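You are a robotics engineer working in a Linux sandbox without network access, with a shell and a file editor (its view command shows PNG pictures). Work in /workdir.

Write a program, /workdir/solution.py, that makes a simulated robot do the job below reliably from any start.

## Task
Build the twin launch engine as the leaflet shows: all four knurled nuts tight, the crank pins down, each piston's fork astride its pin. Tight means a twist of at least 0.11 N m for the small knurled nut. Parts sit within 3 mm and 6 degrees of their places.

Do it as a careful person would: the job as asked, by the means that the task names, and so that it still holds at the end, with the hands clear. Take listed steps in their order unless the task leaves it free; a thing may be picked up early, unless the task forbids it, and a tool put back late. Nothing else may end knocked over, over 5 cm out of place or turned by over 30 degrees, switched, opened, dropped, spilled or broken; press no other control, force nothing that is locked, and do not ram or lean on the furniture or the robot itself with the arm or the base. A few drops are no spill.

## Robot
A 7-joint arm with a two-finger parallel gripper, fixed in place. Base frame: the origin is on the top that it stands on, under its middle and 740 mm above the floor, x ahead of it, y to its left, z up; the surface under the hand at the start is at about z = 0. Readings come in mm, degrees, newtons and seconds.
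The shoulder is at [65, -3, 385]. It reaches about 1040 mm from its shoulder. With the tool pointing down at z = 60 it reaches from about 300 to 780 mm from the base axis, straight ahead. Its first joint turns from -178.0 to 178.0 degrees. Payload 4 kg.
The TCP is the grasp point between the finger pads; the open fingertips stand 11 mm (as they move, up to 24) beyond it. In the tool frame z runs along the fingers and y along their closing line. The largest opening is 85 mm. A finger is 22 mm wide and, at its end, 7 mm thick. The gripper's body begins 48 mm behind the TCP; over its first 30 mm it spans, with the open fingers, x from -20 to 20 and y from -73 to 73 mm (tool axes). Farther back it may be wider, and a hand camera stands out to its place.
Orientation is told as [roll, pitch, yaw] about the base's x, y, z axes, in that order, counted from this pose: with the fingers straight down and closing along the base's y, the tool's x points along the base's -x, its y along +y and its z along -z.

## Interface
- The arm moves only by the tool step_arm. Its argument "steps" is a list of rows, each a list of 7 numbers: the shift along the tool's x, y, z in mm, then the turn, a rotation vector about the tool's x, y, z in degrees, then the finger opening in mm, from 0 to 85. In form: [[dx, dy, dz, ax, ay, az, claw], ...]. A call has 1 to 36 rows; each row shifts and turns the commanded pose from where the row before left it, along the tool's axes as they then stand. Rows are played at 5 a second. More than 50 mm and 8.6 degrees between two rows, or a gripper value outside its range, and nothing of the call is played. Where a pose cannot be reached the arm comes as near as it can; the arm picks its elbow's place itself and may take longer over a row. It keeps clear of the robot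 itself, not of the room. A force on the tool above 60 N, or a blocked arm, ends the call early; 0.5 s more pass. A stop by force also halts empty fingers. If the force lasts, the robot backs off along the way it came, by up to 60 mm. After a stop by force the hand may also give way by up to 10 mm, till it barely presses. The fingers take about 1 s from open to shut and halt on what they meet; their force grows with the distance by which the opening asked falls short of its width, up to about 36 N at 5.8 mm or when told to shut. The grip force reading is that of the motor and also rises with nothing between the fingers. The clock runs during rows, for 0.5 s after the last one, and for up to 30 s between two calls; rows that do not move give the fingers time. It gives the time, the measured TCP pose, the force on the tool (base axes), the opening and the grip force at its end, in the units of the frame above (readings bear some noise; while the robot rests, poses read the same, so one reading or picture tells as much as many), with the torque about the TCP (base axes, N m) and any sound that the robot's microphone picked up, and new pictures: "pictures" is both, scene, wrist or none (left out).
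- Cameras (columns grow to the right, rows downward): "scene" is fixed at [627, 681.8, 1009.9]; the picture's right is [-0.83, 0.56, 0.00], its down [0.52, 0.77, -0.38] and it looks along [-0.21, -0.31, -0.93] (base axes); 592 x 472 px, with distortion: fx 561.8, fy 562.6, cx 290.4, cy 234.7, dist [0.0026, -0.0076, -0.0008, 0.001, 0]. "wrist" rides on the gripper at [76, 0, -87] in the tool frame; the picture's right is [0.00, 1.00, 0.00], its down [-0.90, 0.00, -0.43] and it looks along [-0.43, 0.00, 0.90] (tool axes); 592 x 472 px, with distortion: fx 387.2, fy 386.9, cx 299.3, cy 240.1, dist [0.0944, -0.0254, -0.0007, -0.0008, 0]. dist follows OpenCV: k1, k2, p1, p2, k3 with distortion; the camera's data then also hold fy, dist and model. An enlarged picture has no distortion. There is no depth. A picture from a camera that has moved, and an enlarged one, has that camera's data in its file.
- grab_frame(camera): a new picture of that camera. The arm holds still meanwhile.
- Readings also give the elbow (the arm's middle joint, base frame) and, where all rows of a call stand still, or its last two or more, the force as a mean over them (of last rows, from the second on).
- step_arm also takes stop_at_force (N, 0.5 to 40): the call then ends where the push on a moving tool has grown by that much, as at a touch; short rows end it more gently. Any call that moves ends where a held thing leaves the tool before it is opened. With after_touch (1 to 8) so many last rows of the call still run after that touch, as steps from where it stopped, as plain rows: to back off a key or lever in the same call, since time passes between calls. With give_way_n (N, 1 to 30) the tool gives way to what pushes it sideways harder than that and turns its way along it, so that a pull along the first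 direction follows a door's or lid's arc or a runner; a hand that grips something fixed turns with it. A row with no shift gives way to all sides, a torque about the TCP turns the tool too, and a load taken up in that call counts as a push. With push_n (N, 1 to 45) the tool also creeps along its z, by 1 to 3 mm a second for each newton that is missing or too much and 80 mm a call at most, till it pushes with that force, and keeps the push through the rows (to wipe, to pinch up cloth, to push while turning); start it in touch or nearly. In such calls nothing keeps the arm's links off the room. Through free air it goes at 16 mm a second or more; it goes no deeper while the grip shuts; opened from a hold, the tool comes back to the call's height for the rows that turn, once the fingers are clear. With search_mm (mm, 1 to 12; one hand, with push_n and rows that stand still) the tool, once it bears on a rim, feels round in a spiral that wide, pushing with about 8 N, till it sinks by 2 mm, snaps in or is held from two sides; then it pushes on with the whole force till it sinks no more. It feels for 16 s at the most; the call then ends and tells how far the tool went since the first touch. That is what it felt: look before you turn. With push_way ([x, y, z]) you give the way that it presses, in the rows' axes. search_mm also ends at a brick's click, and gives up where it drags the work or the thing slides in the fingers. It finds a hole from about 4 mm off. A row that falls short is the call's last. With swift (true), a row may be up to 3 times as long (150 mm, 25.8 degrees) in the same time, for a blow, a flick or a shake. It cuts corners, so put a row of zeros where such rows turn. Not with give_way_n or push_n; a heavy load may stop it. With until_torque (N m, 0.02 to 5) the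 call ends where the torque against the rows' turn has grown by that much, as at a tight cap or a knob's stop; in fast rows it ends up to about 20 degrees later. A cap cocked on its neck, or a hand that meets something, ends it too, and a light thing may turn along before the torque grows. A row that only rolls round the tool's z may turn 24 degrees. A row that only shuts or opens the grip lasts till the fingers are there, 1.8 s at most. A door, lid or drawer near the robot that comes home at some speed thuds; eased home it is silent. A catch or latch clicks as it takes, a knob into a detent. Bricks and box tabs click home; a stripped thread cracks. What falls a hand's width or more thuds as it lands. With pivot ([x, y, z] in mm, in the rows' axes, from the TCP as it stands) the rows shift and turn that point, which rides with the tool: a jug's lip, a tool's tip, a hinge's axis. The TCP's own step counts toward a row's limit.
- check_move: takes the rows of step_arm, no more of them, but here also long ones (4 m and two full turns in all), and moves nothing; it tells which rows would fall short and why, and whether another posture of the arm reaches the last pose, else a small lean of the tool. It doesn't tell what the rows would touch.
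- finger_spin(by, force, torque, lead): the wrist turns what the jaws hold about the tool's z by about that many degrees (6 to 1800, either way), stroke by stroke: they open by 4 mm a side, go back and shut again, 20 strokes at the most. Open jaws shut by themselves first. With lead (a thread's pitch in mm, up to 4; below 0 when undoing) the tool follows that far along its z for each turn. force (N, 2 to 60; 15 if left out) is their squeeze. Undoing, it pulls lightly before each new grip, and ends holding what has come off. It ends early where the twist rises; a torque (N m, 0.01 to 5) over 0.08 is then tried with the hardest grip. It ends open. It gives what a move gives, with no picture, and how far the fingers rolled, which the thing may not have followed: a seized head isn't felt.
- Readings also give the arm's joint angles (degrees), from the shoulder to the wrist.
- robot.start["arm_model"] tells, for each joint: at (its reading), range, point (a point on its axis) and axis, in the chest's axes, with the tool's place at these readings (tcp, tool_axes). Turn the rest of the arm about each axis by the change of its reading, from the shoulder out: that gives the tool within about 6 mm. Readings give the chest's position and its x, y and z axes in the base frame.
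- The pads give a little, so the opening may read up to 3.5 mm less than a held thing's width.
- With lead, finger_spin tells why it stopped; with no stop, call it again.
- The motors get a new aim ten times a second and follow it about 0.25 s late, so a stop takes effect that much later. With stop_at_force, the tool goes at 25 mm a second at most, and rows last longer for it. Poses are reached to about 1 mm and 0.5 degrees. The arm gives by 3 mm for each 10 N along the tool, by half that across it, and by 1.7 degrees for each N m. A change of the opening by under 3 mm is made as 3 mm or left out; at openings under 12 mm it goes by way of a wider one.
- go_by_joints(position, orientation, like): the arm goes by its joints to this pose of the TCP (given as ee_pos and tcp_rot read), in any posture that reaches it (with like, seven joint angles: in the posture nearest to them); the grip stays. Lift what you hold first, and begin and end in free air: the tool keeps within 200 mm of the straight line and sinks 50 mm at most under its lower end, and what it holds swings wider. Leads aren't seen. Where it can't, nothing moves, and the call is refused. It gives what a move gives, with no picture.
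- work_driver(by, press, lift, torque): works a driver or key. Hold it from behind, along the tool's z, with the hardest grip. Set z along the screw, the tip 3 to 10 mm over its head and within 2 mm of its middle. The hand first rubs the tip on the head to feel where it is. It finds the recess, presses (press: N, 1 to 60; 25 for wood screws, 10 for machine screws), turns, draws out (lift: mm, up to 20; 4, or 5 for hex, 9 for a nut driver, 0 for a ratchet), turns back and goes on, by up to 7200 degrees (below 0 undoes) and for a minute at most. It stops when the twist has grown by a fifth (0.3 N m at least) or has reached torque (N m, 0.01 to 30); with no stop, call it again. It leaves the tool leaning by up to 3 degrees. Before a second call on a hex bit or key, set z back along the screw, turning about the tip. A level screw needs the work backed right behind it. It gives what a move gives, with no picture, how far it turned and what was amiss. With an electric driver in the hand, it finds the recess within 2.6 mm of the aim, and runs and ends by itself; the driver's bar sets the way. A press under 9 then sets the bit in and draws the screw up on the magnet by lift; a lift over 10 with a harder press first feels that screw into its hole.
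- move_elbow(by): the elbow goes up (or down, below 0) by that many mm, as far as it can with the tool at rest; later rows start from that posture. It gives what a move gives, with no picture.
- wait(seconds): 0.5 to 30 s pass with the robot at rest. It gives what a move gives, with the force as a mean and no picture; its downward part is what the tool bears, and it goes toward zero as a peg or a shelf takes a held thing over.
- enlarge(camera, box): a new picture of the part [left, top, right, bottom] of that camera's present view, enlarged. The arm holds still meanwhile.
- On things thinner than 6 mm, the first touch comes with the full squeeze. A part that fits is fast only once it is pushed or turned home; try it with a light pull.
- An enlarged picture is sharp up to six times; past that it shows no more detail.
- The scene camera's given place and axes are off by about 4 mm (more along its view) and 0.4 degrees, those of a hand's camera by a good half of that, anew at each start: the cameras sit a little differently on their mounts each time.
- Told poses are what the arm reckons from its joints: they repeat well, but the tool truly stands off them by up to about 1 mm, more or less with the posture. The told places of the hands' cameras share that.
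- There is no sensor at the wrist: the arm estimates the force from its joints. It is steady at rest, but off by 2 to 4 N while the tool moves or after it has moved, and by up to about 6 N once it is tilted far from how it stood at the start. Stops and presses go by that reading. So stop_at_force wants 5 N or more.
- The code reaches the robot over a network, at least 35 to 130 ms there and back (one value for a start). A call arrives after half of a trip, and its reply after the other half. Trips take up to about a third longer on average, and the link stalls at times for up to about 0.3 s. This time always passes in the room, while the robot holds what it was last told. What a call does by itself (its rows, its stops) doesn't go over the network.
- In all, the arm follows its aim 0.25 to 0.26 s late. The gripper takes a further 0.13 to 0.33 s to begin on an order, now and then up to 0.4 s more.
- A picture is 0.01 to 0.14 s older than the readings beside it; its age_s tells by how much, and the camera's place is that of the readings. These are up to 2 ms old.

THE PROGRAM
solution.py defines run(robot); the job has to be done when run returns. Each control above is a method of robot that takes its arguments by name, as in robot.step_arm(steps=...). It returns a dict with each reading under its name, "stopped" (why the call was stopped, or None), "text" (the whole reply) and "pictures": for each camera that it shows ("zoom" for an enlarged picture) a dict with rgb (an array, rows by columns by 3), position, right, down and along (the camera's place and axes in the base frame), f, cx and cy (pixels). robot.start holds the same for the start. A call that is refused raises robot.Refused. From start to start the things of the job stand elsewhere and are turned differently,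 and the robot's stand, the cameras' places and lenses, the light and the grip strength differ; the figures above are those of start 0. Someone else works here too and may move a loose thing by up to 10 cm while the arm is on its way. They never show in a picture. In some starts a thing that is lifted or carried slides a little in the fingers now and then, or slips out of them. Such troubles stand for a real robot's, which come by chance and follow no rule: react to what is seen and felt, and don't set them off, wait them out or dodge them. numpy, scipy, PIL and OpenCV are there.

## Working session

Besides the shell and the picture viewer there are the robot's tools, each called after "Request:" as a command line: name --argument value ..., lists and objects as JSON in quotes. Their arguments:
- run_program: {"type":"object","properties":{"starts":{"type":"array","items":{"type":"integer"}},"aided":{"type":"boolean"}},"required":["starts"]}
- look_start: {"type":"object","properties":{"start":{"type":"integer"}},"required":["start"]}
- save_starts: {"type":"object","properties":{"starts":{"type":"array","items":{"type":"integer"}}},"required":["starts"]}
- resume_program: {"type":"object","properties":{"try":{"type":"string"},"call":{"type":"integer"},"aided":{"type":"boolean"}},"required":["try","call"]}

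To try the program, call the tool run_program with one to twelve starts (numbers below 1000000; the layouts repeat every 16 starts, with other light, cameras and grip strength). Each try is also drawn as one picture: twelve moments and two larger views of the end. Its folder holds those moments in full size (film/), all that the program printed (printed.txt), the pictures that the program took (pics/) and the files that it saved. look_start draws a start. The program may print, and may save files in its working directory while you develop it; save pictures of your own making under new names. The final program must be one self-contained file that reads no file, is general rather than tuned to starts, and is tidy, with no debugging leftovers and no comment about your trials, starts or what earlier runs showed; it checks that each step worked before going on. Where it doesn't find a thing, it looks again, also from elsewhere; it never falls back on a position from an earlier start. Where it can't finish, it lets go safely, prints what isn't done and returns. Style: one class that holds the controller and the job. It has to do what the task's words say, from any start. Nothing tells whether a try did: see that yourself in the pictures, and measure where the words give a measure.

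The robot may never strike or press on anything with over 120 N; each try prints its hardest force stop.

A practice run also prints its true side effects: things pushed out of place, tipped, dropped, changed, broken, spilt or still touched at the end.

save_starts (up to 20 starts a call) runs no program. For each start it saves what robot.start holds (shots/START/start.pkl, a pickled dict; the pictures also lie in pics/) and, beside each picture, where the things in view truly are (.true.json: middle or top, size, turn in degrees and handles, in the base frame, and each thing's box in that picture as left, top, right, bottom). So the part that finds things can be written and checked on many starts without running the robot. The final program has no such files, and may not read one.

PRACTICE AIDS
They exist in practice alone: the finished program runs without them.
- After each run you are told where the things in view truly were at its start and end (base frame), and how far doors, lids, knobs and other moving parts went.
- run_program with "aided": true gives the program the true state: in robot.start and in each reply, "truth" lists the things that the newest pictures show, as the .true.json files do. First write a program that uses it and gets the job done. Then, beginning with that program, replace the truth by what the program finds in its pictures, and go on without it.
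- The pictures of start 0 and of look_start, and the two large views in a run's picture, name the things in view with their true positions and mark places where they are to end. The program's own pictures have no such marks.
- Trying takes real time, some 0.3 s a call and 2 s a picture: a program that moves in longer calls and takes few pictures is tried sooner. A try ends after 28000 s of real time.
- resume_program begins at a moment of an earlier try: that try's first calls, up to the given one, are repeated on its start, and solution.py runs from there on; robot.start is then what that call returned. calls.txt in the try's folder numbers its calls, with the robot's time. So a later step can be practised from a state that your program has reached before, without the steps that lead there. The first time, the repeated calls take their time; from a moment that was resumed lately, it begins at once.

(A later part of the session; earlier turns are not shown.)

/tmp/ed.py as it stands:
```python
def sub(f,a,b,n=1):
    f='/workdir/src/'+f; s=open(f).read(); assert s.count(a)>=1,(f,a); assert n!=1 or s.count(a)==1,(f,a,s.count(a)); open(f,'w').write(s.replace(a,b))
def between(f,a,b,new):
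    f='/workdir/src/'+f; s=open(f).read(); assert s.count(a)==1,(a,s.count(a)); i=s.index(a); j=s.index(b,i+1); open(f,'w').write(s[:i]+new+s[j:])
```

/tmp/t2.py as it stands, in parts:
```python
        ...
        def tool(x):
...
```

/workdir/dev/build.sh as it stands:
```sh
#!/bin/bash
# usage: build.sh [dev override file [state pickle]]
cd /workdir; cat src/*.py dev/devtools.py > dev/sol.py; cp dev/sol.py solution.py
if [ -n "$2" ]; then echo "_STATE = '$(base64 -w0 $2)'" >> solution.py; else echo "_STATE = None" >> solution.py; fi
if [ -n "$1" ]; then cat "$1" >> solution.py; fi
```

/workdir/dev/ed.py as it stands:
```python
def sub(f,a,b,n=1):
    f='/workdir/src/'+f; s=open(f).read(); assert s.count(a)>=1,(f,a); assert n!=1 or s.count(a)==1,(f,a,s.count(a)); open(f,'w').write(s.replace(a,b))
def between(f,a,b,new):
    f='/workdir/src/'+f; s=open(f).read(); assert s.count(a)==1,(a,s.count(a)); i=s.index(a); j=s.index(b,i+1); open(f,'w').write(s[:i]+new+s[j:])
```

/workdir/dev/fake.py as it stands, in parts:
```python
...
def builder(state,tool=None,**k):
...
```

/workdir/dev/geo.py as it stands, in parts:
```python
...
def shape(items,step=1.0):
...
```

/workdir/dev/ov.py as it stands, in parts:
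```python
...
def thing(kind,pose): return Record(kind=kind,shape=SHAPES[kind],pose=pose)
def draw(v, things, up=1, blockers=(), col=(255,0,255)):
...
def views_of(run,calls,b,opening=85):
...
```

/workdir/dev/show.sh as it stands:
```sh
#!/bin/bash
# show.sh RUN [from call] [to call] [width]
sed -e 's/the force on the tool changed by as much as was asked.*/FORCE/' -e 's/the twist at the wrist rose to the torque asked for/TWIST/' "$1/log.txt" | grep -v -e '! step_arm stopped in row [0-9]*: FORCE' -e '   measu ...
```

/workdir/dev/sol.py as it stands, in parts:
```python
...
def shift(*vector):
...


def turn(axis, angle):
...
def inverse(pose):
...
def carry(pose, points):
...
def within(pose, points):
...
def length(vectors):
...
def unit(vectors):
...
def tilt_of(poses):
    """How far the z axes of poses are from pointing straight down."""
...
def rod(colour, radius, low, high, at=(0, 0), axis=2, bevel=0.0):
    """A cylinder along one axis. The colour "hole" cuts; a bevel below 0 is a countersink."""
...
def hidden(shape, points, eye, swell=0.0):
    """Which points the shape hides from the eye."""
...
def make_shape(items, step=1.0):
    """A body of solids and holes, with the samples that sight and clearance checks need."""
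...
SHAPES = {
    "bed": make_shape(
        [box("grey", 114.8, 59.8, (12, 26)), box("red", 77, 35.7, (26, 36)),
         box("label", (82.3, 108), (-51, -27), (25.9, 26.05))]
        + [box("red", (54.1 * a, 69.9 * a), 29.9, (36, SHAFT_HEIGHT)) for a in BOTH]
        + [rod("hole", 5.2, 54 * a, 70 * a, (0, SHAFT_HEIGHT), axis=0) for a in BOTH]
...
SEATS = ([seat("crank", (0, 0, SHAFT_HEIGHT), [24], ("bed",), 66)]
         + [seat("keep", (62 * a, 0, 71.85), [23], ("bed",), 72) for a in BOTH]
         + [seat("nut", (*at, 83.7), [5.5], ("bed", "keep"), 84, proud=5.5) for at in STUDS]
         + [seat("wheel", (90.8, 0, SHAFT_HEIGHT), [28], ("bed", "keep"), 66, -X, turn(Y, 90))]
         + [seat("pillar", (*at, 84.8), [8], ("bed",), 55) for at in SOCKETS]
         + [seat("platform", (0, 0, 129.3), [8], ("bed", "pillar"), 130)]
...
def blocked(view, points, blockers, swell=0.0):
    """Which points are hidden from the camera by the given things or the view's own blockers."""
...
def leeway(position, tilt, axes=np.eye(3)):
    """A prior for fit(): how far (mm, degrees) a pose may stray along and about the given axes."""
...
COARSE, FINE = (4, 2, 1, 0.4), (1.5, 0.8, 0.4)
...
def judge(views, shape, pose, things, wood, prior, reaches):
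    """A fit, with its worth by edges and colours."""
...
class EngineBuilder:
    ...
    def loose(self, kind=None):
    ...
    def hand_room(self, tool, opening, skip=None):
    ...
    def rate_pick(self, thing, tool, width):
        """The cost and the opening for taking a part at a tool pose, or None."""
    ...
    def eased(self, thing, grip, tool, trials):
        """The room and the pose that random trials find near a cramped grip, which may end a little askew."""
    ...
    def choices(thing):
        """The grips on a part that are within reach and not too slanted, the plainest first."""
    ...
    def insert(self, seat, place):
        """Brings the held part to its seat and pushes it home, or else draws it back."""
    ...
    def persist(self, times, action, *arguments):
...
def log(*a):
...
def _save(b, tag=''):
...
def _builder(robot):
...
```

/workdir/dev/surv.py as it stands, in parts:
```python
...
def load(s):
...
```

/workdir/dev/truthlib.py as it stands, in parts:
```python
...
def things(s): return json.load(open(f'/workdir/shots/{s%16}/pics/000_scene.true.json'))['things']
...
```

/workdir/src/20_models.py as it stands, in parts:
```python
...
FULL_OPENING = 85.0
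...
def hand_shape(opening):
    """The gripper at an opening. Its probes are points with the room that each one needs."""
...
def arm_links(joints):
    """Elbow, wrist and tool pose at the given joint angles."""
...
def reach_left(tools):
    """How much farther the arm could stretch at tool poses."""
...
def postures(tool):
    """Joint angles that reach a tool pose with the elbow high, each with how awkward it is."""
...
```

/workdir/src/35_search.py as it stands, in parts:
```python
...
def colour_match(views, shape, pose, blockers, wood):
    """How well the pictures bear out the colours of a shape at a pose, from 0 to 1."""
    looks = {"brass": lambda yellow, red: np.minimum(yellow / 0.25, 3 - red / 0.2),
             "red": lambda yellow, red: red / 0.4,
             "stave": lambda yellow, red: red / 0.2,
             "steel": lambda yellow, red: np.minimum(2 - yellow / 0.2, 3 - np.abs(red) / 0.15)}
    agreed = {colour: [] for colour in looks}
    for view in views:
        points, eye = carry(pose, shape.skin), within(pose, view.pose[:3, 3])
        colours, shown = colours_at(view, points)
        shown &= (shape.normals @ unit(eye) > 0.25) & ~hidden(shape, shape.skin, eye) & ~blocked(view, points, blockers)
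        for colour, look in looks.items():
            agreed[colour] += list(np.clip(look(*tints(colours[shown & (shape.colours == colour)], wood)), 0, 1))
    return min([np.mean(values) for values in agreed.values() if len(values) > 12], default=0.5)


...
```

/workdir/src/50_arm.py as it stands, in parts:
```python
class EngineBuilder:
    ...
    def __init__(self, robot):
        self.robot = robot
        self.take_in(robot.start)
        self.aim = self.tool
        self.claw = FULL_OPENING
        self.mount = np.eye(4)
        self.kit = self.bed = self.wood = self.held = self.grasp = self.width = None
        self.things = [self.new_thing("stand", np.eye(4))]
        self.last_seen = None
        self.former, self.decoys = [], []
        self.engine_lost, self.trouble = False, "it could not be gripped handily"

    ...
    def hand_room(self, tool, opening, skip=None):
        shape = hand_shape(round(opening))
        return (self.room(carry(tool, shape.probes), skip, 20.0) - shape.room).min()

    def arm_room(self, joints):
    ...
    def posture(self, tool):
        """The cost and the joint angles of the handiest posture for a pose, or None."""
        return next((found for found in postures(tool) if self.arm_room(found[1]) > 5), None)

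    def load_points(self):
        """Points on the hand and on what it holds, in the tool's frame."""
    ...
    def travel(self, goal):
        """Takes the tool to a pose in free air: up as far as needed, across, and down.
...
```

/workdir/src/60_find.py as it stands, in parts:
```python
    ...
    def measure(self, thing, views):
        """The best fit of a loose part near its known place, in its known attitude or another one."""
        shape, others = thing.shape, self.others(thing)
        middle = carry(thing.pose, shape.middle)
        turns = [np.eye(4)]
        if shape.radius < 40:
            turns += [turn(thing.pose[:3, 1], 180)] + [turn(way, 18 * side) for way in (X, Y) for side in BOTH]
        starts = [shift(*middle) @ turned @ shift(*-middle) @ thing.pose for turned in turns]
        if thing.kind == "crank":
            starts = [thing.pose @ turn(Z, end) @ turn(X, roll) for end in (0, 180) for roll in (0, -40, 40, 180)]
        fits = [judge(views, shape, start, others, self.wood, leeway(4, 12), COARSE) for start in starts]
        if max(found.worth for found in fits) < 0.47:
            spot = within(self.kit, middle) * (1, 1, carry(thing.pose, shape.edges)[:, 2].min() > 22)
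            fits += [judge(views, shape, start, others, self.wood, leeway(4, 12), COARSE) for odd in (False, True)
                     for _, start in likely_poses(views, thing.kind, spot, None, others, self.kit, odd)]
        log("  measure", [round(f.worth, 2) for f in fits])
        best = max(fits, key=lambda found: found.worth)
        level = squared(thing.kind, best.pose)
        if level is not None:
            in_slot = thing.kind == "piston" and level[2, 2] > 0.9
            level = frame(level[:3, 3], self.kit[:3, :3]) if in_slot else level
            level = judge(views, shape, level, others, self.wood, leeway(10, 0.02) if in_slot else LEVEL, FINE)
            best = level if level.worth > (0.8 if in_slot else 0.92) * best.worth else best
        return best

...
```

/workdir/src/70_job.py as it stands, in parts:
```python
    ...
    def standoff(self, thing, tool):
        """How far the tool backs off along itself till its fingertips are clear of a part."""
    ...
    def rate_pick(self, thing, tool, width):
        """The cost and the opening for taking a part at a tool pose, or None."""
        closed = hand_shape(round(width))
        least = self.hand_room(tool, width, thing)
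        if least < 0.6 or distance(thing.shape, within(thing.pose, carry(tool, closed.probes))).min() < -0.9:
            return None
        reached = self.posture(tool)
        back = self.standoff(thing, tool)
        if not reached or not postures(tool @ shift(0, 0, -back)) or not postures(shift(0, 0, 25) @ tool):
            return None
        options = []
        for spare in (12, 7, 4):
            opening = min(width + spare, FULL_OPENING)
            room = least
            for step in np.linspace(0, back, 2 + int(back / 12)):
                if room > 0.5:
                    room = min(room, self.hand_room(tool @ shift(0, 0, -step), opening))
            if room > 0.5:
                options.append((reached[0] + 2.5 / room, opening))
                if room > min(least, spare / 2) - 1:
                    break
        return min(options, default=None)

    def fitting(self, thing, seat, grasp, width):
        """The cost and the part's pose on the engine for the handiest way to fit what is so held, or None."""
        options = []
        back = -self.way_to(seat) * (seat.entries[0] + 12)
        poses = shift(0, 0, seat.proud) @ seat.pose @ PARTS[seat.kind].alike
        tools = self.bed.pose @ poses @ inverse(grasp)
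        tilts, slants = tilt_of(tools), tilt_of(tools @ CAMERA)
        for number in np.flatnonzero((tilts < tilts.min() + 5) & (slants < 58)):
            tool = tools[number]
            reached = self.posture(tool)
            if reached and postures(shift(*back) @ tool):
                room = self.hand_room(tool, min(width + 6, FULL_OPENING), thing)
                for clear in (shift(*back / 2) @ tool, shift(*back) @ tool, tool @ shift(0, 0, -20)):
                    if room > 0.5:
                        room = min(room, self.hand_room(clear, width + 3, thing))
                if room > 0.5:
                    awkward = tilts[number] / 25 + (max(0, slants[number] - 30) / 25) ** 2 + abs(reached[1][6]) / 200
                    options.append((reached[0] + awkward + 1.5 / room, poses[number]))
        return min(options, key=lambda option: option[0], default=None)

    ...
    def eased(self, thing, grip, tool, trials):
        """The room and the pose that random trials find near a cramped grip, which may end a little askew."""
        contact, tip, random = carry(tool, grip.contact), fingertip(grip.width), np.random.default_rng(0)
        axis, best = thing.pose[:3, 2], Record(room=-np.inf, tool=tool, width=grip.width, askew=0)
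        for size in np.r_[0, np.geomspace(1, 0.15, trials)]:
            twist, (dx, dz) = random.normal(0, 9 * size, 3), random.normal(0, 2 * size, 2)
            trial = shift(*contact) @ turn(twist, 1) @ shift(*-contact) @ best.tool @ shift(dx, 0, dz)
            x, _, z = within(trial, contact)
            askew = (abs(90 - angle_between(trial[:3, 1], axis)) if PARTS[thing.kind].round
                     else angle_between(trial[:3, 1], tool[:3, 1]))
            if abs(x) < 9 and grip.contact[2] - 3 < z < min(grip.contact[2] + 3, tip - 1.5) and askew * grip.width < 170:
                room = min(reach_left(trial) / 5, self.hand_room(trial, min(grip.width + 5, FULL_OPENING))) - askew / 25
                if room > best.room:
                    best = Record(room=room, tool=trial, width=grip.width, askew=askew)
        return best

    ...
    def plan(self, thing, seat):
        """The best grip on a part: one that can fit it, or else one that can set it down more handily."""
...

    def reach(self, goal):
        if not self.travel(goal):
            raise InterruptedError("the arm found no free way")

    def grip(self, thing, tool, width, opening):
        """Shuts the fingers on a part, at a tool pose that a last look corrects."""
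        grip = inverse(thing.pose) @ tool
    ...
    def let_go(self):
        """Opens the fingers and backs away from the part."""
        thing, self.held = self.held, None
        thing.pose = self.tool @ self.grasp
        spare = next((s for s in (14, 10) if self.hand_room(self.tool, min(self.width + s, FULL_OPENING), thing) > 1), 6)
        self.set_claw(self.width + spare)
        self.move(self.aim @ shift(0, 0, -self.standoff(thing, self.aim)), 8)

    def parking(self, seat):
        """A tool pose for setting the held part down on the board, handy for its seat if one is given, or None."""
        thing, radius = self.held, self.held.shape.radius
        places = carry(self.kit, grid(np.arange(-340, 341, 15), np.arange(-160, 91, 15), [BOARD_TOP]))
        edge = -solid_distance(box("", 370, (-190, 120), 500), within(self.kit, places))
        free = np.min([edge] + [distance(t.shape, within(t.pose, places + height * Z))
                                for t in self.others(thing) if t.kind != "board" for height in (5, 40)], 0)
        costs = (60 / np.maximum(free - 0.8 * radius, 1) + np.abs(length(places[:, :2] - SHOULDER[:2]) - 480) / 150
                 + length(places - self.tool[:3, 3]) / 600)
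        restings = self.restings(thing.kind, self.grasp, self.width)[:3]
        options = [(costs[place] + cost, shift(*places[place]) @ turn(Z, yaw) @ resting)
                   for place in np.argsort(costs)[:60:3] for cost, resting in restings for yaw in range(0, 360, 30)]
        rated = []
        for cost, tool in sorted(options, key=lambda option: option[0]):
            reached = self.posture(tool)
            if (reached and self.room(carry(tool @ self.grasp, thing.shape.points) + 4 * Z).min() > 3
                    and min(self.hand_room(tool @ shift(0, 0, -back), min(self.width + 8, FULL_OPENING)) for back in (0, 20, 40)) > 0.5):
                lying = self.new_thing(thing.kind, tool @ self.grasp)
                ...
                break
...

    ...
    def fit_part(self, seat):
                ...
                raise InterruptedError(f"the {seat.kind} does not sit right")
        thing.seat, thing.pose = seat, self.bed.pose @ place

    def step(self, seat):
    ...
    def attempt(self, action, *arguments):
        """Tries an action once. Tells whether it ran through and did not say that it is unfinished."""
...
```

```bash
cd /workdir; dev/show.sh runs/036_start37 375 510 150 | grep -v -e ' nut 0' -e guide -e ' ref ' | head -40; echo; dev/show.sh runs/036_start38 725 790 150 | grep -v -e ' ref '| head -16
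```

```text
377   pre 0.61 0.01 [0.16 0.52 -0.00]
379   closed 17.20 16.90 39.00
382   hand 17.20 0.57 0.40 (0 0 0) [-0.06 0.03 0.43] [-0.10 0.39 -0.09]
382   park [280.2 -78.7 42.3] 4.92
387   hand 16.80 0.58 1.00 (0 0 0) [-0.87 -0.04 0.89] [-0.30 0.00 -0.29]
391 == seat nut [62.0 -21.0 83.7]
398 inspect nut 2 [275.2 -70.9 17.70] 0.00 0.58 1.00 (1.92 4.37)
398 plan (0.95 True 16.90 28.90 0.00)
404   pre 0.53 1.00 [0.44 -0.14 0.00]
406   closed 16.80 16.90 39.20
409   hand 16.80 0.60 0.99 (0 0 0) [-0.19 0.18 -0.11] [-0.05 0.42 0.00]
414   hand 16.80 0.52 0.90 (0 0 0) [0.11 0.02 -0.15] [-0.05 -0.07 0.00]
418   hand 16.80 0.52 0.90 (0 0 0) [-0.14 -0.00 0.18] [-0.05 -0.14 0.00]
423   stop [-0.19 -0.04 0.49] (-0.10 -0.40 2.00)
423   home nut -0.49 [-0.19 -0.04 0.49] (-0.10 -0.40 2.00)
428   sits 0.50 0.86 [0.16 0.42 0.32] 0.55 0.41 0.50 0.49 100.42
452    ! finger_spin fingers rolled: 612.0 | strokes: 5 | stopped: TWIST
456 == seat nut [62.0 21.0 83.7]
465 inspect nut 2 [-364.4 -199.0 5.94] 0.00 0.64 0.52 (1.48 0.65)
465 plan None
465 TROUBLE the nut cannot be gripped where it lies
465 == seat nut [62.0 21.0 83.7]
472 inspect nut 2 [-364.3 -199.2 5.56] 0.00 0.62 0.57 (0.45 0.00)
472 plan None
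472 TROUBLE the nut cannot be gripped where it lies
472 == seat nut [62.0 21.0 83.7]
479 inspect nut 2 [-364.3 -199.3 5.56] 0.00 0.64 0.63 (0.11 0.00)
479 plan None
479 TROUBLE the nut cannot be gripped where it lies
479 == seat nut [62.0 21.0 83.7]
486 inspect nut 2 [-364.4 -199.3 5.72] 0.00 0.63 0.61 (0.19 0.00)
486 plan None
486 TROUBLE the nut cannot be gripped where it lies
486 == seat nut [62.0 21.0 83.7]
493 inspect nut 2 [-364.3 -199.2 5.23] 0.00 0.63 0.60 (0.50 0.00)
493 plan None
493 TROUBLE the nut cannot be gripped where it lies
493 == seat nut [62.0 21.0 83.7]
500 inspect nut 2 [-364.1 -199.2 5.59] 0.00 0.64 0.63 (0.38 0.00)
500 plan None

725   stop [0.32 0.12 -0.97] (-1.80 -1.00 3.00)
725   home cylinder 0.97 [0.32 0.12 -0.97] (-1.80 -1.00 3.00)
730   guide 0.70 529.89 [-0.23 -0.38 0.00]
730   sits 0.62 0.80 [0.42 -0.18 1.66] 1.76 0.28 0.62 0.63 640.35
730 == seat cylinder [24.0 0.00 127.3]
738 inspect cylinder 2 [397.6 -100.9 19.10] 90.00 0.65 0.86 (0.42 0.42)
738 plan (6.12 True 37 49 30.83)
739 TROUBLE the arm found no free way
739 == seat cylinder [24.0 0.00 127.3]
746 inspect cylinder 2 [397.7 -100.9 19.42] 89.99 0.66 0.84 (0.35 0.09)
746 plan (5.86 True 37 49 30.45)
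747 TROUBLE the arm found no free way
747 == seat cylinder [24.0 0.00 127.3]
754 inspect cylinder 2 [397.5 -100.9 19.44] 90.00 0.65 0.86 (0.17 0.07)
754 plan (5.68 True 37 49 30.26)
755 TROUBLE the arm found no free way
```

```bash
cd /workdir; dev/show.sh runs/036_start43 300 790 150 | grep -v -e ' nut 0' -e ' ref ' -e '== seat' -e closed -e ' pre ' | head -70
```

```text
304    ! finger_spin fingers rolled: 1.0 | strokes: 2 | stopped: TWIST
317 inspect nut 2 [-289.5 148.8 6.23] 180.00 0.55 0.94 (1.78 179.98)
317 plan (14.10 False 16.90 28.90 45.00)
328   hand 16.70 0.67 0.67 (0 0 0) [-0.08 0.04 0.29] [0.04 0.32 0.04]
328   park [3.45 -107.1 39.7] 105.32
335   hand 16.70 0.62 0.99 (0 0 0) [-0.23 0.04 0.32] [-0.04 -0.25 -0.04]
348 inspect nut 2 [-7.41 -113.8 22.2] 90.00 0.60 0.98 (3.94 15.25)
348 plan (6.61 True 16.90 28.90 30.17)
357   hand 16.70 0.53 0.96 (0 0 0) [-0.53 0.20 1.59] [0.06 -0.32 0.10]
362   hand 16.70 0.61 1.00 (0 0 0) [0.16 0.00 -0.17] [0.04 0.42 0.07]
363   guide 0.43 1367.93 [-0.11 0.73 0.00]
366   hand 16.70 0.62 1.00 (0 0 0) [-0.02 -0.02 -0.04] [0.02 -0.35 0.04]
367   guide 0.42 1427.95 [-0.48 0.77 0.00]
376   guide 0.40 1904.83 [-0.49 0.34 0.00]
376   sits 0.59 1.00 [0.48 0.15 0.43] 0.67 0.82 0.59 0.59 99.82
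404    ! finger_spin fingers rolled: 239.0 | strokes: 3 | stopped: TWIST
417 inspect nut 2 [-314.3 -172.2 19.08] 0.00 0.58 0.86 (3.78 1.05)
417 plan (3.82 True 16.90 28.90 15.00)
426   hand 16.70 0.55 1.00 (0 0 0) [-0.64 0.13 1.11] [-0.10 -0.32 -0.03]
431   hand 16.70 0.48 0.90 (0 0 0) [0.03 0.03 -0.07] [-0.05 -0.07 -0.01]
432   guide 0.44 1462.80 [0.13 0.36 0.00]
435   hand 16.70 0.49 0.89 (0 0 0) [-0.05 -0.00 0.05] [-0.10 -0.37 -0.03]
436   guide 0.43 1452.40 [0.51 0.50 0.00]
440   stop [-0.34 0.11 -0.12] (-0.20 -0.20 0.10)
445   guide 0.42 1618.22 [0.35 0.52 0.00]
445   sits 0.51 0.95 [-0.06 -0.09 0.23] 0.26 1.02 0.51 0.51 102.17
477    ! finger_spin fingers rolled: 1.0 | strokes: 2 | stopped: TWIST
490 inspect nut 2 [-400.6 34.7 5.77] 3.26 0.57 0.73 (2.80 3.69)
490 plan (4.56 True 16.90 28.90 16.49)
501   hand 16.70 0.57 0.67 (0 0 0) [-0.84 0.14 0.55] [0.03 -0.44 -0.01]
506   hand 16.70 0.49 0.88 (0 0 0) [0.16 0.01 -0.18] [0.01 0.85 -0.00]
507   guide 0.38 1512.91 [-0.13 0.40 0.00]
510   hand 16.70 0.48 0.87 (0 0 0) [-0.03 -0.00 0.05] [0.03 -0.15 -0.01]
511   guide 0.37 1402.94 [-0.14 0.08 0.00]
515   home nut -3.00 [0.63 -0.10 2.94] (-2.20 1.50 0.60)
520   guide 0.39 1376.44 [-0.29 0.16 0.00]
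520   sits 0.53 0.85 [0.14 0.02 -5.64] 5.64 0.89 0.25 0.53 97.47
527   sits 0.52 0.98 [-0.40 -0.76 -5.53] 5.59 0.23 0.43 0.52 202.79
527 TROUBLE the nut does not sit right
534 inspect nut 2 [62.3 21.4 83.0] 0.00 0.50 0.97 (2.87 0.04)
534 plan (2.09 True 16.90 28.90 0.00)
544   hand 16.70 0.52 0.95 (0 0 0) [-0.04 0.09 0.02] [-0.03 0.74 0.00]
549   hand 16.70 0.48 0.87 (0 0 0) [0.04 0.04 -0.04] [-0.03 0.28 0.00]
550   guide 0.39 1571.72 [0.26 -0.12 0.00]
553   hand 16.70 0.49 0.87 (0 0 0) [0.02 0.00 -0.03] [-0.02 -0.02 0.00]
554   guide 0.38 1441.62 [0.25 -0.20 0.00]
558   home nut -3.02 [-0.02 0.18 3.02] (-0.80 -0.50 -0.90)
563   guide 0.38 1482.59 [0.22 -0.03 0.00]
563   sits 0.54 0.83 [0.56 0.50 -4.84] 4.90 1.57 0.25 0.54 100.25
570   sits 0.57 0.89 [0.00 0.10 -5.33] 5.33 0.58 0.57 0.57 202.18
570 TROUBLE the nut does not sit right
577 inspect nut 2 [62.0 20.9 83.0] 0.00 0.58 0.87 (2.94 0.27)
577 plan (2.09 True 16.90 28.90 0.00)
587   hand 16.70 0.54 0.93 (0 0 0) [-0.48 0.09 -0.31] [-0.04 0.86 0.00]
592   hand 16.70 0.48 0.89 (0 0 0) [0.13 0.02 -0.18] [-0.05 0.75 0.00]
593   guide 0.38 1568.31 [0.17 0.00 0.00]
596   hand 16.70 0.51 0.87 (0 0 0) [-0.05 0.01 0.05] [-0.09 -0.57 0.00]
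597   guide 0.38 1498.01 [0.12 -0.10 0.00]
601   home nut -2.50 [0.39 0.38 2.50] (-1.40 0.60 0.30)
606   guide 0.39 1546.87 [0.03 -0.19 0.00]
606   sits 0.54 0.82 [0.23 0.01 -5.43] 5.44 1.11 0.22 0.54 100.29
613   sits 0.51 0.98 [-0.17 -0.07 -5.21] 5.21 0.38 0.51 0.52 202.17
613 TROUBLE the nut does not sit right
620 inspect nut 2 [62.3 21.0 83.0] 0.00 0.50 0.99 (3.41 0.14)
620 plan (2.10 True 16.90 28.90 0.00)
630   hand 16.70 0.53 1.00 (0 0 0) [-0.70 0.07 0.34] [0.01 0.71 -0.00]
635   hand 16.70 0.49 0.92 (0 0 0) [-0.02 0.02 0.01] [0.04 0.58 -0.00]
636   guide 0.40 1571.85 [0.21 -0.18 0.00]
639   hand 16.70 0.48 0.89 (0 0 0) [0.01 -0.01 -0.01] [0.00 -0.10 -0.00]
640   guide 0.38 1514.05 [0.04 -0.08 0.00]
```

```bash
cd /workdir; export OMP_NUM_THREADS=1 OPENBLAS_NUM_THREADS=1; ls runs/036_start43/*.pkl | tr '\n' ' '; cat > /tmp/w.py <<'E'
import sys,re,time; sys.path.insert(0,'/workdir/dev')
from fake import *
R='/workdir/runs/036_start43'
b=builder(R+'/state_0527.pkl'); vs=views_of(R,[*range(484,491),*range(500,502),*range(510,521),*range(528,535)],b); print(len(vs))
ims=[cv2.resize(v.rgb,None,fx=.7,fy=.7,interpolation=cv2.INTER_AREA) for v in vs][:12]
ims+=[0*ims[0]]*(12-len(ims))
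cv2.imwrite('/tmp/o.png',np.vstack([np.hstack(ims[i*4:i*4+4]) for i in range(3)])[...,::-1])
E
python /tmp/w.py
```

```text
runs/036_start43/state_0051.pkl runs/036_start43/state_0121.pkl runs/036_start43/state_0158.pkl runs/036_start43/state_0173.pkl runs/036_start43/state_0232.pkl runs/036_start43/state_0308.pkl runs/036_start43/state_0339.pkl runs/036_start43/state_0408.pkl runs/036_start43/state_0481.pkl runs/036_start43/state_0527.pkl runs/036_start43/state_0570.pkl runs/036_start43/state_0613.pkl runs/036_start43/state_0656.pkl runs/036_start43/state_0699.pkl runs/036_start43/state_0742.pkl runs/036_start43/state_0785.pkl 9
```

View /tmp/o.png

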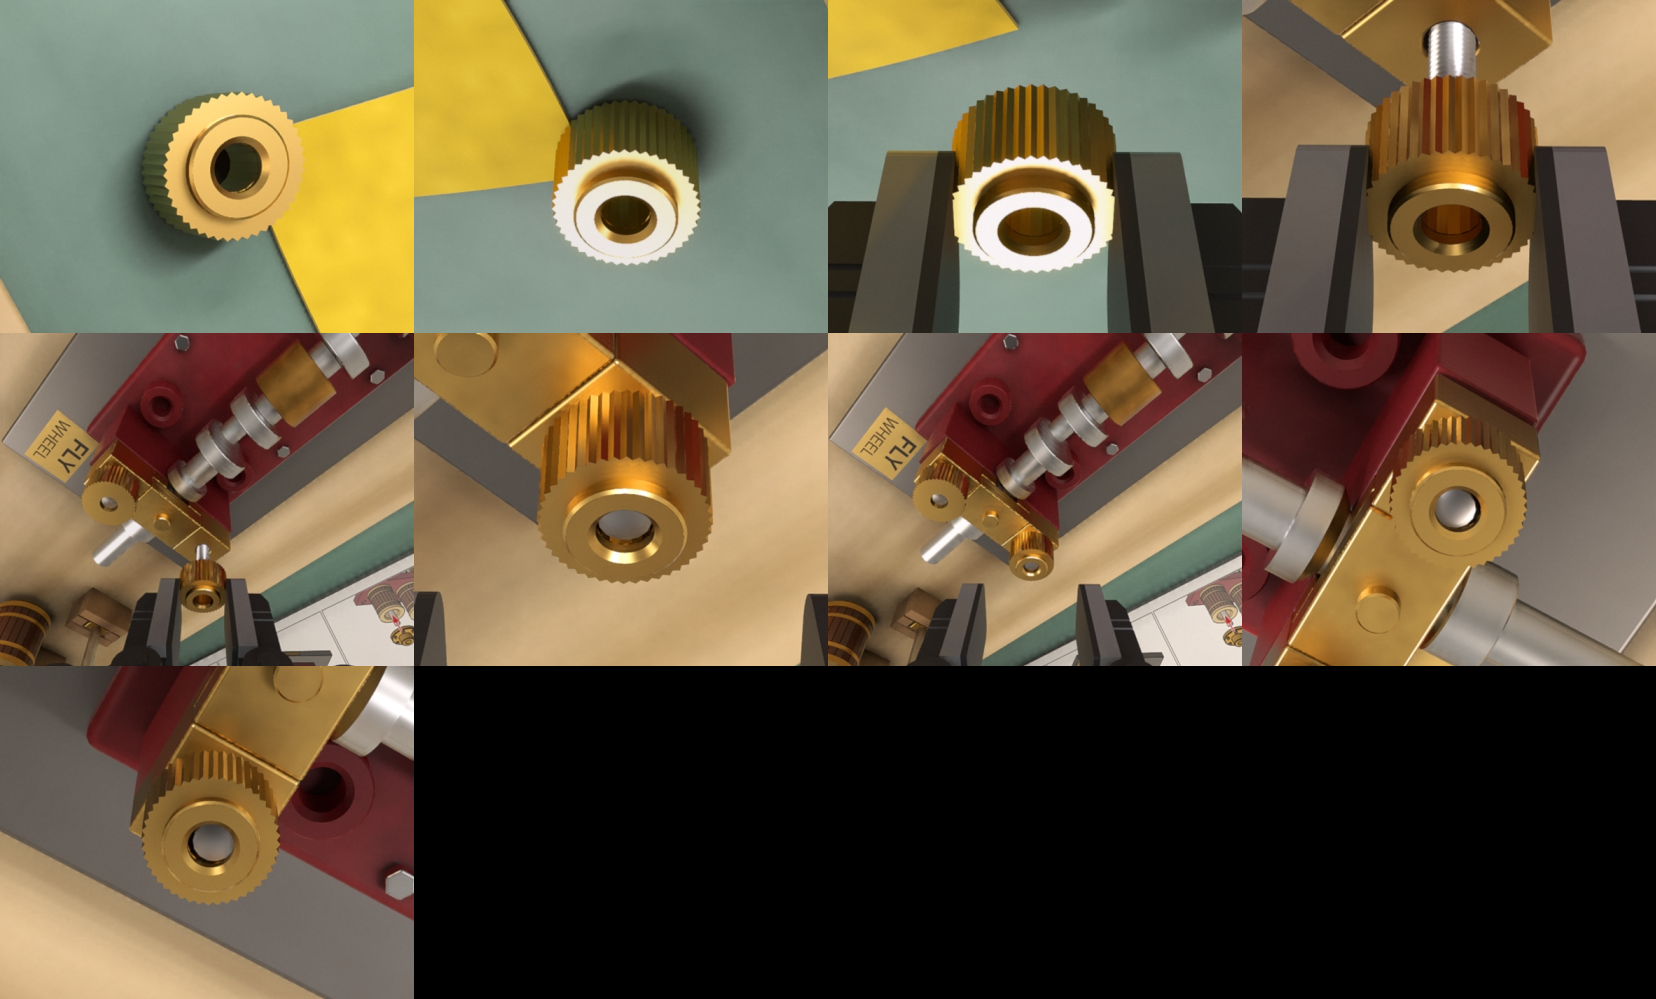

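```bash
cd /workdir; export OMP_NUM_THREADS=1 OPENBLAS_NUM_THREADS=1; cat > dev/t_flip.py <<'E'
import sys,re,time; sys.path.insert(0,'/workdir/dev')
from fake import *
import sol
sol.log=lambda *a:None
new=make_shape([rod("brass", 8.43, -4, 6), rod("brass", 5.8, -6, -3), rod("hole", 2.8, -4.9, 6), rod("hole", 2.8, -6, 12, bevel=-1.1)], 0.7)
ims=[]
for R in sys.argv[1:]:
    states=sorted(glob.glob(R+'/state_*.pkl')); seen=[]
    for l in open(R+'/log.txt'):
        m=re.match(r'(\d+)\|\d+ inspect nut 2 \[(.*?)\] ([\d.]+)',l)
        if not m: continue
        c=int(m.group(1)); p=np.array(m.group(2).split(),float); lean=float(m.group(3))
        if 30<lean<150 or any(length(p-q)<3 for q in seen): continue
        seen.append(p)
        b=builder([s for s in states if int(s[-8:-4])<c][-1]); vs=views_of(R,range(c-9,c+1),b)[-2:]
        oth=[t for t in b.things if length(t.pose[:3,3]-carry(b.kit,p))>12]; out=''
        for sh in (SHAPES['nut'],new):
            fs=[max((judge(vs,sh,b.kit@shift(*p)@shift(0,0,dz)@turn(X,a),oth,b.wood,leeway(4,12),COARSE) for dz in (0,-2,2)),key=lambda f:f.worth) for a in (0,180)]
            out+=' | '+' '.join('%.2f/%.0f/%.0f'%(f.score,f.extent,(f.score-.2)*f.extent) for f in fs)
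        print(R[-11:],c,p.round(),lean,out,flush=True)
E
(python dev/t_flip.py runs/036_start{43,32,41,45} runs/034_start27 > /tmp/a.txt & python dev/t_flip.py runs/036_start{37,46,47} runs/032_start{4,12} > /tmp/b.txt; wait); cat /tmp/a.txt /tmp/b.txt
```

```text
036_start43 243 [-250. -125.   19.] 0.0  | 0.53/205/68 0.35/278/41 | 0.54/213/73 0.35/348/51
036_start43 317 [-290.  149.    6.] 180.0  | 0.53/210/69 0.56/284/103 | 0.52/219/69 0.55/364/126
036_start43 417 [-314. -172.   19.] 0.0  | 0.57/213/80 0.35/289/44 | 0.58/224/84 0.38/372/66
036_start43 490 [-401.   35.    6.] 3.26  | 0.56/207/75 0.61/281/115 | 0.55/214/75 0.61/351/144
036_start43 534 [62. 21. 83.] 0.0  | 0.51/202/62 0.50/276/82 | 0.50/204/61 0.50/357/106
036_start32 243 [-242.  -26.   19.] 0.0  | 0.50/208/63 0.30/283/29 | 0.50/219/67 0.35/363/54
036_start32 314 [-311.  -14.   19.] 0.0  | 0.51/211/65 0.31/285/31 | 0.51/221/68 0.35/366/56
036_start32 487 [-364. -124.   19.] 0.0  | 0.61/213/87 0.37/289/51 | 0.61/223/91 0.39/371/70
036_start41 179 [-176.   -7.   18.] 0.0  | 0.56/203/73 0.34/281/38 | 0.56/213/77 0.35/351/52
036_start41 246 [-123. -172.   18.] 0.0  | 0.58/209/79 0.36/283/44 | 0.58/221/84 0.37/364/63
036_start41 313 [-292.  -33.   19.] 0.0  | 0.54/205/70 0.32/277/34 | 0.55/208/73 0.34/346/47
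036_start41 384 [-348. -171.   19.] 0.0  | 0.55/210/74 0.35/283/42 | 0.56/221/79 0.37/363/62
036_start45 209 [-241. -102.   19.] 0.0  | 0.58/212/80 0.36/287/47 | 0.59/222/86 0.37/368/64
036_start45 293 [-290.  -58.   19.] 0.0  | 0.54/211/71 0.35/285/42 | 0.55/223/77 0.38/367/66
036_start45 376 [-305.   -9.   19.] 0.0  | 0.53/211/71 0.34/284/40 | 0.54/223/77 0.37/368/62
036_start45 445 [-354.  -13.   19.] 0.0  | 0.56/212/76 0.35/288/43 | 0.56/222/80 0.37/370/63
034_start27 231 [-251. -124.   19.] 0.0  | 0.52/205/65 0.34/277/40 | 0.52/215/69 0.35/347/52
034_start27 600 [-289.  150.    7.] 180.0  | 0.56/210/76 0.57/283/105 | 0.55/219/76 0.57/364/134
034_start27 702 [-315. -172.   19.] 0.0  | 0.57/214/80 0.35/289/43 | 0.58/223/84 0.37/371/64
034_start27 859 [-400.   36.    8.] 175.93  | 0.54/206/71 0.60/281/111 | 0.54/214/72 0.60/352/141
036_start37 238 [-109. -182.   18.] 0.0  | 0.56/207/75 0.36/284/45 | 0.57/223/83 0.38/367/68
036_start37 307 [-350.  -11.   18.] 0.0  | 0.60/203/81 0.36/281/46 | 0.60/212/85 0.37/351/59
036_start37 372 [-313. -202.    6.] 0.0  | 0.61/207/86 0.40/283/57 | 0.60/221/88 0.41/366/76
036_start37 398 [275. -71.  18.] 0.0  | 0.58/201/76 0.37/283/48 | 0.58/220/83 0.38/363/65
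036_start37 465 [-364. -199.    6.] 0.0  | 0.63/199/85 0.38/273/50 | 0.63/208/89 0.40/353/70
036_start46 267 [-126. -125.   19.] 0.0  | 0.56/210/75 0.35/284/42 | 0.56/221/80 0.37/364/62
036_start46 343 [-177. -128.   19.] 0.0  | 0.54/210/72 0.35/283/43 | 0.55/221/77 0.37/365/64
036_start46 413 [-280.  -22.   19.] 0.0  | 0.55/210/72 0.34/283/39 | 0.55/221/77 0.36/364/59
036_start46 488 [-360.  -53.   19.] 0.0  | 0.59/211/81 0.37/286/49 | 0.59/222/86 0.39/368/71
036_start47 260 [-233.  -94.   18.] 0.0  | 0.57/205/76 0.35/284/44 | 0.57/218/81 0.38/365/64
036_start47 326 [-240. -177.   18.] 0.0  | 0.54/205/70 0.33/284/38 | 0.54/221/76 0.36/365/59
036_start47 395 [-330.   -3.   18.] 0.0  | 0.54/205/70 0.34/284/40 | 0.54/221/76 0.36/364/60
036_start47 466 [-341.  -65.   18.] 0.0  | 0.59/201/78 0.36/278/43 | 0.58/211/81 0.36/345/54
/032_start4 352 [-194.    3.   19.] 0.0  | 0.51/210/65 0.32/283/33 | 0.52/219/70 0.35/364/56
/032_start4 443 [-262.  -17.   19.] 0.0  | 0.52/212/69 0.33/285/37 | 0.53/221/74 0.36/366/60
/032_start4 520 [-244. -116.   19.] 0.0  | 0.58/204/77 0.39/275/51 | 0.59/213/83 0.38/345/62
/032_start4 547 [ 245. -129.   18.] 0.0  | 0.54/209/70 0.33/283/37 | 0.54/220/75 0.36/364/60
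/032_start4 622 [-289. -202.    7.] 0.0  | 0.63/212/91 0.39/289/55 | 0.62/225/95 0.40/371/75
032_start12 203 [-198.   -5.   19.] 0.0  | 0.51/210/65 0.31/284/31 | 0.51/220/69 0.35/364/55
032_start12 235 [-184.   73.   18.] 0.0  | 0.51/210/64 0.31/282/31 | 0.52/219/70 0.35/364/55
032_start12 310 [-345.   22.   19.] 0.0  | 0.54/210/71 0.33/283/37 | 0.54/220/75 0.36/364/58
032_start12 387 [-384.  -24.    7.] 0.0  | 0.62/211/89 0.39/288/55 | 0.62/223/94 0.40/369/75
```

```bash
cd /workdir; export OMP_NUM_THREADS=1 OPENBLAS_NUM_THREADS=1; cat > /tmp/w.py <<'E'
import sys,re,time; sys.path.insert(0,'/workdir/dev')
from fake import *
R='/workdir/runs/036_start37'
b=builder(R+'/state_0465.pkl'); t=b.loose('nut')[0]; print(within(b.kit,t.pose[:3,3]))
ch=b.choices(t); print(len(ch))
ro=sorted(ch[::1+len(ch)//400],key=lambda c:-b.eased(t,c.grip,c.tool,0).room)
for c in ro[:10]:
    t0=time.time(); p=b.eased(t,c.grip,c.tool,500); k=inverse(b.kit)@p.tool
    print('%.2f %.2f'%(b.eased(t,c.grip,c.tool,0).room,p.room),'askew %.1f'%p.askew,'z',k[:3,2],'y',k[:3,1],'nut in tool',within(p.tool,t.pose[:3,3]),'reach %.0f'%reach_left(p.tool),b.hand_room(p.tool,16.9,t).round(2),b.rate_pick(t,p.tool,16.9),'%.1fs'%(time.time()-t0))
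vs=views_of(R,range(457,466),b)
cv2.imwrite('/tmp/o.png',np.hstack([draw(v,[t,b.things[2]]) for v in vs])[...,::-1])
E
python /tmp/w.py; dev/show.sh runs/036_start37 362 382 | head
```

```text
[-364.37 -199.01    5.94]
160
-0.62 1.83 askew 4.8 z [-0.29 -0.7  -0.66] y [-0.95  0.31  0.08] nut in tool [-9.56 -0.08 22.8 ] reach 10 -0.26 None 0.7s
-1.05 1.39 askew 8.1 z [-0.33 -0.62 -0.72] y [ 0.93 -0.33 -0.14] nut in tool [ 9.47  0.14 23.44] reach 10 0.15 None 0.6s
-1.11 1.36 askew 2.8 z [-0.32 -0.64 -0.7 ] y [-0.91  0.4   0.05] nut in tool [-9.59 -0.05 21.95] reach 10 -0.54 None 0.7s
-1.91 1.69 askew 4.2 z [-0.29 -0.68 -0.67] y [-0.94  0.33  0.07] nut in tool [-9.37 -0.07 22.74] reach 10 -0.44 None 0.7s
-2.20 1.77 askew 3.3 z [-0.29 -0.71 -0.65] y [-0.94  0.33  0.06] nut in tool [-9.64 -0.06 22.88] reach 11 -0.38 None 0.7s
-2.40 1.42 askew 7.5 z [-0.33 -0.61 -0.72] y [ 0.93 -0.34 -0.13] nut in tool [ 9.21  0.13 23.62] reach 9 -0.2 None 0.6s
-2.50 1.48 askew 7.2 z [-0.34 -0.6  -0.72] y [-0.92  0.37  0.13] nut in tool [-9.43 -0.12 23.63] reach 10 0.79 (np.float64(3.87404583007772), 28.9) 0.5s
-3.18 1.20 askew 2.0 z [-0.32 -0.62 -0.72] y [ 0.9  -0.43 -0.04] nut in tool [ 9.45  0.04 23.51] reach 7 -0.62 None 0.6s
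-3.20 1.76 askew 4.2 z [-0.3  -0.69 -0.67] y [-0.94  0.33  0.07] nut in tool [-9.66 -0.07 22.54] reach 11 -0.37 None 0.9s
-3.57 1.81 askew 3.4 z [-0.28 -0.71 -0.65] y [-0.95  0.32  0.06] nut in tool [-9.48 -0.06 23.02] reach 10 -0.34 None 0.7s
362   nut 0.55 0.78 [-0.25 -0.17 24.2] (1.10 -1.30 1.10)
363 == seat nut [62.0 -21.0 83.7]
372 inspect nut 2 [-312.9 -201.6 5.52] 0.00 0.61 0.49 (1.62 1.21)
372 plan (1.88 False 16.90 28.90 44.86)
377   pre 0.61 0.01 [0.16 0.52 -0.00]
379   closed 17.20 16.90 39.00
382   hand 17.20 0.57 0.40 (0 0 0) [-0.06 0.03 0.43] [-0.10 0.39 -0.09]
382   park [280.2 -78.7 42.3] 4.92
```

View /tmp/o.png

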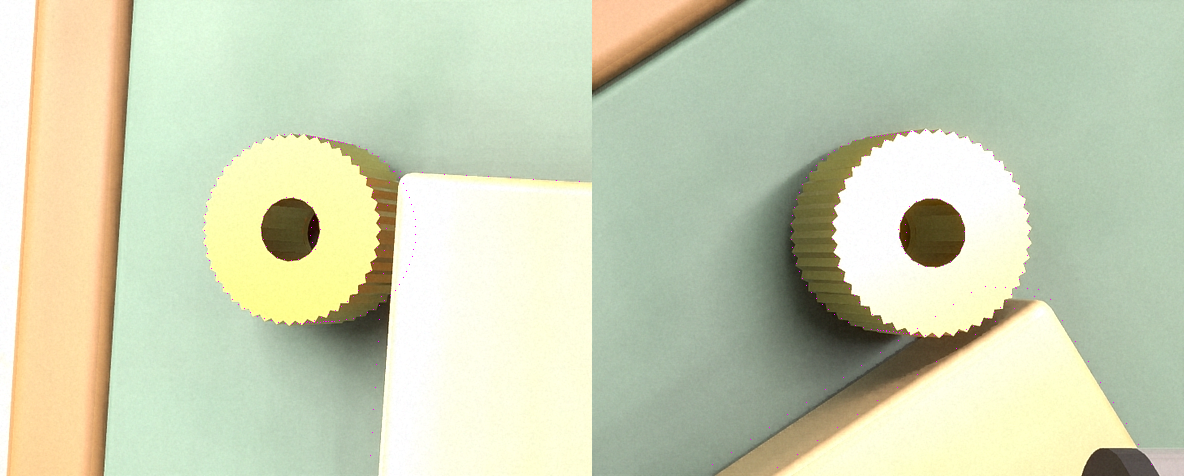

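```bash
cd /workdir/dev; export OMP_NUM_THREADS=1 OPENBLAS_NUM_THREADS=1; python - <<'E'
from ed import *
sub('70_job.py','''                room = min(reach_left(trial) / 5, self.hand_room(trial, min(grip.width + 5, FULL_OPENING))) - askew / 25
''','''                room = min(reach_left(trial) / 5, self.hand_room(trial, grip.width, thing),
                           self.hand_room(trial, grip.width + 5)) - askew / 25
''')
sub('50_arm.py','''        shape = hand_shape(round(opening))
        return (self''','''        shape = hand_shape(round(min(opening, FULL_OPENING)))
        return (self''')
sub('70_job.py','min(width + 6, FULL_OPENING), thing)','width + 6, thing)')
sub('70_job.py','min(self.width + s, FULL_OPENING)','self.width + s')
sub('70_job.py','min(self.width + 8, FULL_OPENING)','self.width + 8')
sub('35_search.py','''        shown &= (shape.normals @ unit(eye) > 0.25) & ~hidden(shape, shape.skin, eye) & ~blocked(view, points, blockers)
''','''        shown &= (shape.normals @ unit(eye) > 0.25) & (colours[:, 1] < 255)
        shown &= ~hidden(shape, shape.skin, eye) & ~blocked(view, points, blockers)
''')
sub('60_find.py','''        best = max(fits, key=lambda found: found.worth)
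''','''        best = max(fits, key=lambda found: (found.worth - 0.2) * found.extent)
''')
sub('70_job.py','''        if not reached or not postures(tool @ shift(0, 0, -back)) or not postures(shift(0, 0, 25) @ tool):''',
'''        if not reached or not self.posture(tool @ shift(0, 0, -back)) or not postures(shift(0, 0, 25) @ tool):''')
sub('70_job.py','''            if reached and postures(shift(*back) @ tool):''','''            if reached and self.posture(shift(*back) @ tool):''')
sub('50_arm.py','''        """The cost and the joint angles of the handiest posture for a pose, or None."""
''','''        """The cost and the joint angles of the handiest posture for a pose, or None."""
        if any(length(tool[:3, 3] - pose[:3, 3]) < 30 and (tool * pose)[:3, :3].sum() > 2.95 for pose in self.barred):
            return None
''')
sub('50_arm.py','self.former, self.decoys = [], []','self.former, self.decoys, self.barred = [], [], []')
sub('70_job.py','''    def reach(self, goal):
        if not self.travel(goal):
            raise InterruptedError("the arm found no free way")
''','''    def reach(self, goal):
        """Travels to a pose; one that it cannot get to is left out of the next plans."""
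        if not self.travel(goal):
            self.barred.append(goal)
            raise InterruptedError("the arm found no free way")
''')
sub('70_job.py','''        thing.seat, thing.pose = seat, self.bed.pose @ place
''','''        thing.seat, thing.pose, self.barred = seat, self.bed.pose @ place, []
''')
E
cd ..; dev/build.sh dev/r1.py; cat > /tmp/w.py <<'E'
import sys,re,time; sys.path.insert(0,'/workdir/dev')
from fake import *
R='/workdir/runs/036_start37'
for st in sorted(glob.glob(R+'/state_04[6-9]*'))[:4]:
    b=builder(st); t=b.loose('nut')[0]; t0=time.time(); p=b.plan(t,SEATS[6]); print(within(b.kit,t.pose[:3,3]),p and (p.room,p.askew,p.cost,p.opening,within(p.tool,t.pose[:3,3])),time.time()-t0)
R='/workdir/runs/036_start38'
s=pickle.load(open(R+'/state_0739.pkl','rb')); b=builder(R+'/state_0739.pkl',arm_links(s['joints'])[2],joints=s['joints'],opening=49); t=b.loose('cylinder')[0]
for k in range(3):
    p=b.plan(t,SEATS[14]); g=p.tool@shift(0,0,-b.standoff(t,p.tool)); print(p.cost,p.direct,tilt_of(p.tool),b.posture(g),b.arm_room(b.posture(g)[1]))
    ok=b.attempt(b.reach,g); print(ok,b.robot.trace)
    if ok: break
E
python /tmp/w.py
```

```text
[-364.37 -199.01    5.94] (np.float64(0.7814741568417747), np.float64(6.7746954767349195), np.float64(3.4458791837573695), 28.9, array([ 9.64,  0.12, 21.9 ])) 8.82077169418335
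[-364.3  -199.23    5.56] (np.float64(0.5140218421743047), np.float64(9.417332824255595), np.float64(4.642701769765303), 28.9, array([-9.59, -0.16, 23.61])) 8.130826711654663
[-364.29 -199.34    5.56] (np.float64(0.3504602987416901), np.float64(8.998422348131129), np.float64(4.788808315818851), 28.9, array([-9.53, -0.16, 23.5 ])) 7.511835813522339
[-364.38 -199.31    5.72] (np.float64(0.6406439075753703), np.float64(6.507491248520793), np.float64(3.5699711435665806), 28.9, array([ 9.64,  0.11, 22.09])) 7.300199031829834
6.22014166935698 True 16.705434730507434 (np.float64(0.023419647719506), array([ 70.94,  50.64,  -0.  , 103.13,  16.83,  40.29,  53.19])) 30.0
True [('swing', array([244., 356.,  73.]), array([ 71.,  51.,  -0., 103.,  17.,  40.,  53.]))]
```

```bash
cd /workdir; ls runs/036_start37/state_045* runs/036_start38/state_073*; cat > dev/r3.py <<'E'


def run(robot):
    b = _builder(robot)
    for seat in SEATS[b.done:b.done + _MORE]:
        for k in range(_TRIES):
            log('== seat', seat.kind, seat.pose[:3, 3]); ok = b.attempt(b.step, seat); b.done += ok; _save(b)
            if ok: break
        else: break
    b.persist(2, b.stand_back)
    log('END', b.done)
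_MORE, _TRIES = 1, 7
E
dev/build.sh dev/r3.py runs/036_start37/state_0456.pkl
```

```text
runs/036_start37/state_0456.pkl
runs/036_start38/state_0730.pkl
runs/036_start38/state_0739.pkl
```

Request:
resume_program --try "036_start37" --call 456

```text
start 37: the program ran to its end; ended at 1418 s after 100 calls; force stops 0; side effects: none; picture: runs/037_start37/film.png
truly, at the start (base frame, mm): bright twin crank middle [374.0, 560.0, 30.0], turned -180.0 degrees; brass bearing keep middle [736.0, 507.0, 18.0], turned 171.0 degrees; brass bearing keep middle [532.0, 409.0, 18.0], turned -172.0 degrees; maroon disc wheel middle [207.0, 496.0, 48.0], turned -10.0 degrees; turned pillar middle [578.0, 513.0, 61.0], turned 180.0 degrees; turned pillar middle [578.0, 463.0, 61.0], turned 180.0 degrees; turned pillar middle [531.0, 513.0, 61.0], turned -180.0 degrees; turned pillar middle [531.0, 463.0, 61.0], turned 180.0 degrees; maroon cylinder platform middle [637.0, 363.0, 24.0], turned -180.0 degrees; lagged cylinder middle [182.0, 257.0, 19.0], turned 0.0 degrees; fork-ended piston middle [180.0, 370.0, 87.0], turned -180.0 degrees; brass gland head middle [253.0, 323.0, 23.0], turned 3.0 degrees; lagged cylinder middle [33.0, 417.0, 38.0], turned -115.0 degrees; fork-ended piston middle [90.0, 370.0, 87.0], turned -180.0 degrees; brass gland head middle [52.0, 622.0, 13.0], turned 175.0 degrees; small knurled nut middle [688.0, 622.0, 6.0], turned 103.0 degrees
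truly, at the end (base frame, mm): bright twin crank middle [362.0, 421.0, 62.0], turned -180.0 degrees; brass bearing keep middle [313.0, 420.0, 72.0], turned 0.0 degrees; brass bearing keep middle [437.0, 420.0, 72.0], turned 0.0 degrees; maroon disc wheel middle [207.0, 496.0, 48.0], turned -10.0 degrees; turned pillar middle [578.0, 513.0, 61.0], turned 180.0 degrees; turned pillar middle [578.0, 463.0, 61.0], turned 180.0 degrees; turned pillar middle [531.0, 513.0, 61.0], turned 180.0 degrees; turned pillar middle [531.0, 463.0, 61.0], turned 180.0 degrees; maroon cylinder platform middle [637.0, 363.0, 24.0], turned 180.0 degrees; lagged cylinder middle [182.0, 257.0, 19.0], turned 0.0 degrees; fork-ended piston middle [180.0, 370.0, 87.0], turned 180.0 degrees; brass gland head middle [253.0, 323.0, 23.0], turned 2.0 degrees; lagged cylinder middle [33.0, 417.0, 38.0], turned -115.0 degrees; fork-ended piston middle [90.0, 370.0, 87.0], turned 180.0 degrees; brass gland head middle [52.0, 623.0, 13.0], turned 175.0 degrees; small knurled nut middle [313.0, 441.0, 84.0], turned -134.0 degrees
```

```bash
cd /workdir; dev/show.sh runs/037_start37 | grep -v -e ' nut 0' -e guide | head -22;  dev/build.sh dev/r3.py runs/036_start38/state_0730.pkl
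```

```text
459 == seat nut [62.0 21.0 83.7]
468 inspect nut 2 [-364.4 -199.2 5.42] 0.00 0.65 0.98 (1.90 0.65)
468 plan (5.79 False 16.90 28.90 49.36)
474   pre 0.62 0.87 [0.08 0.21 0.00]
476   closed 16.80 16.90 38.60
479   hand 16.80 0.44 1.00 (0 0 0) [0.96 -0.39 0.56] [-0.18 7.42 -0.16]
479   park [254.7 -52.6 42.6] 9.44
484   hand 16.80 0.53 1.00 (0 0 0) [-0.16 -0.01 0.32] [-0.04 0.84 -0.04]
488 == seat nut [62.0 21.0 83.7]
497 inspect nut 2 [257.9 -54.6 17.43] 0.00 0.58 0.98 (3.33 8.65)
497 plan (1.18 True 16.90 28.90 0.00)
503   pre 0.63 0.98 [0.38 0.18 0.00]
505   closed 16.80 16.90 38.80
508   hand 16.80 0.69 0.97 (0 0 0) [0.59 0.20 -0.17] [-0.04 0.10 0.00]
513   hand 16.80 0.52 0.96 (0 0 0) [-0.02 0.04 0.06] [-0.03 0.32 0.00]
517   hand 16.80 0.54 0.91 (0 0 0) [-0.10 -0.00 0.13] [-0.01 -0.15 0.00]
522   stop [-0.44 0.31 0.17] (1.00 -0.60 1.00)
522   home nut -0.17 [-0.44 0.31 0.17] (1.00 -0.60 1.00)
527   sits 0.58 0.81 [0.06 -0.01 -0.05] 0.08 0.70 0.58 0.58 99.80
551    ! finger_spin fingers rolled: 622.0 | strokes: 5 | stopped: TWIST
556 END 7
```

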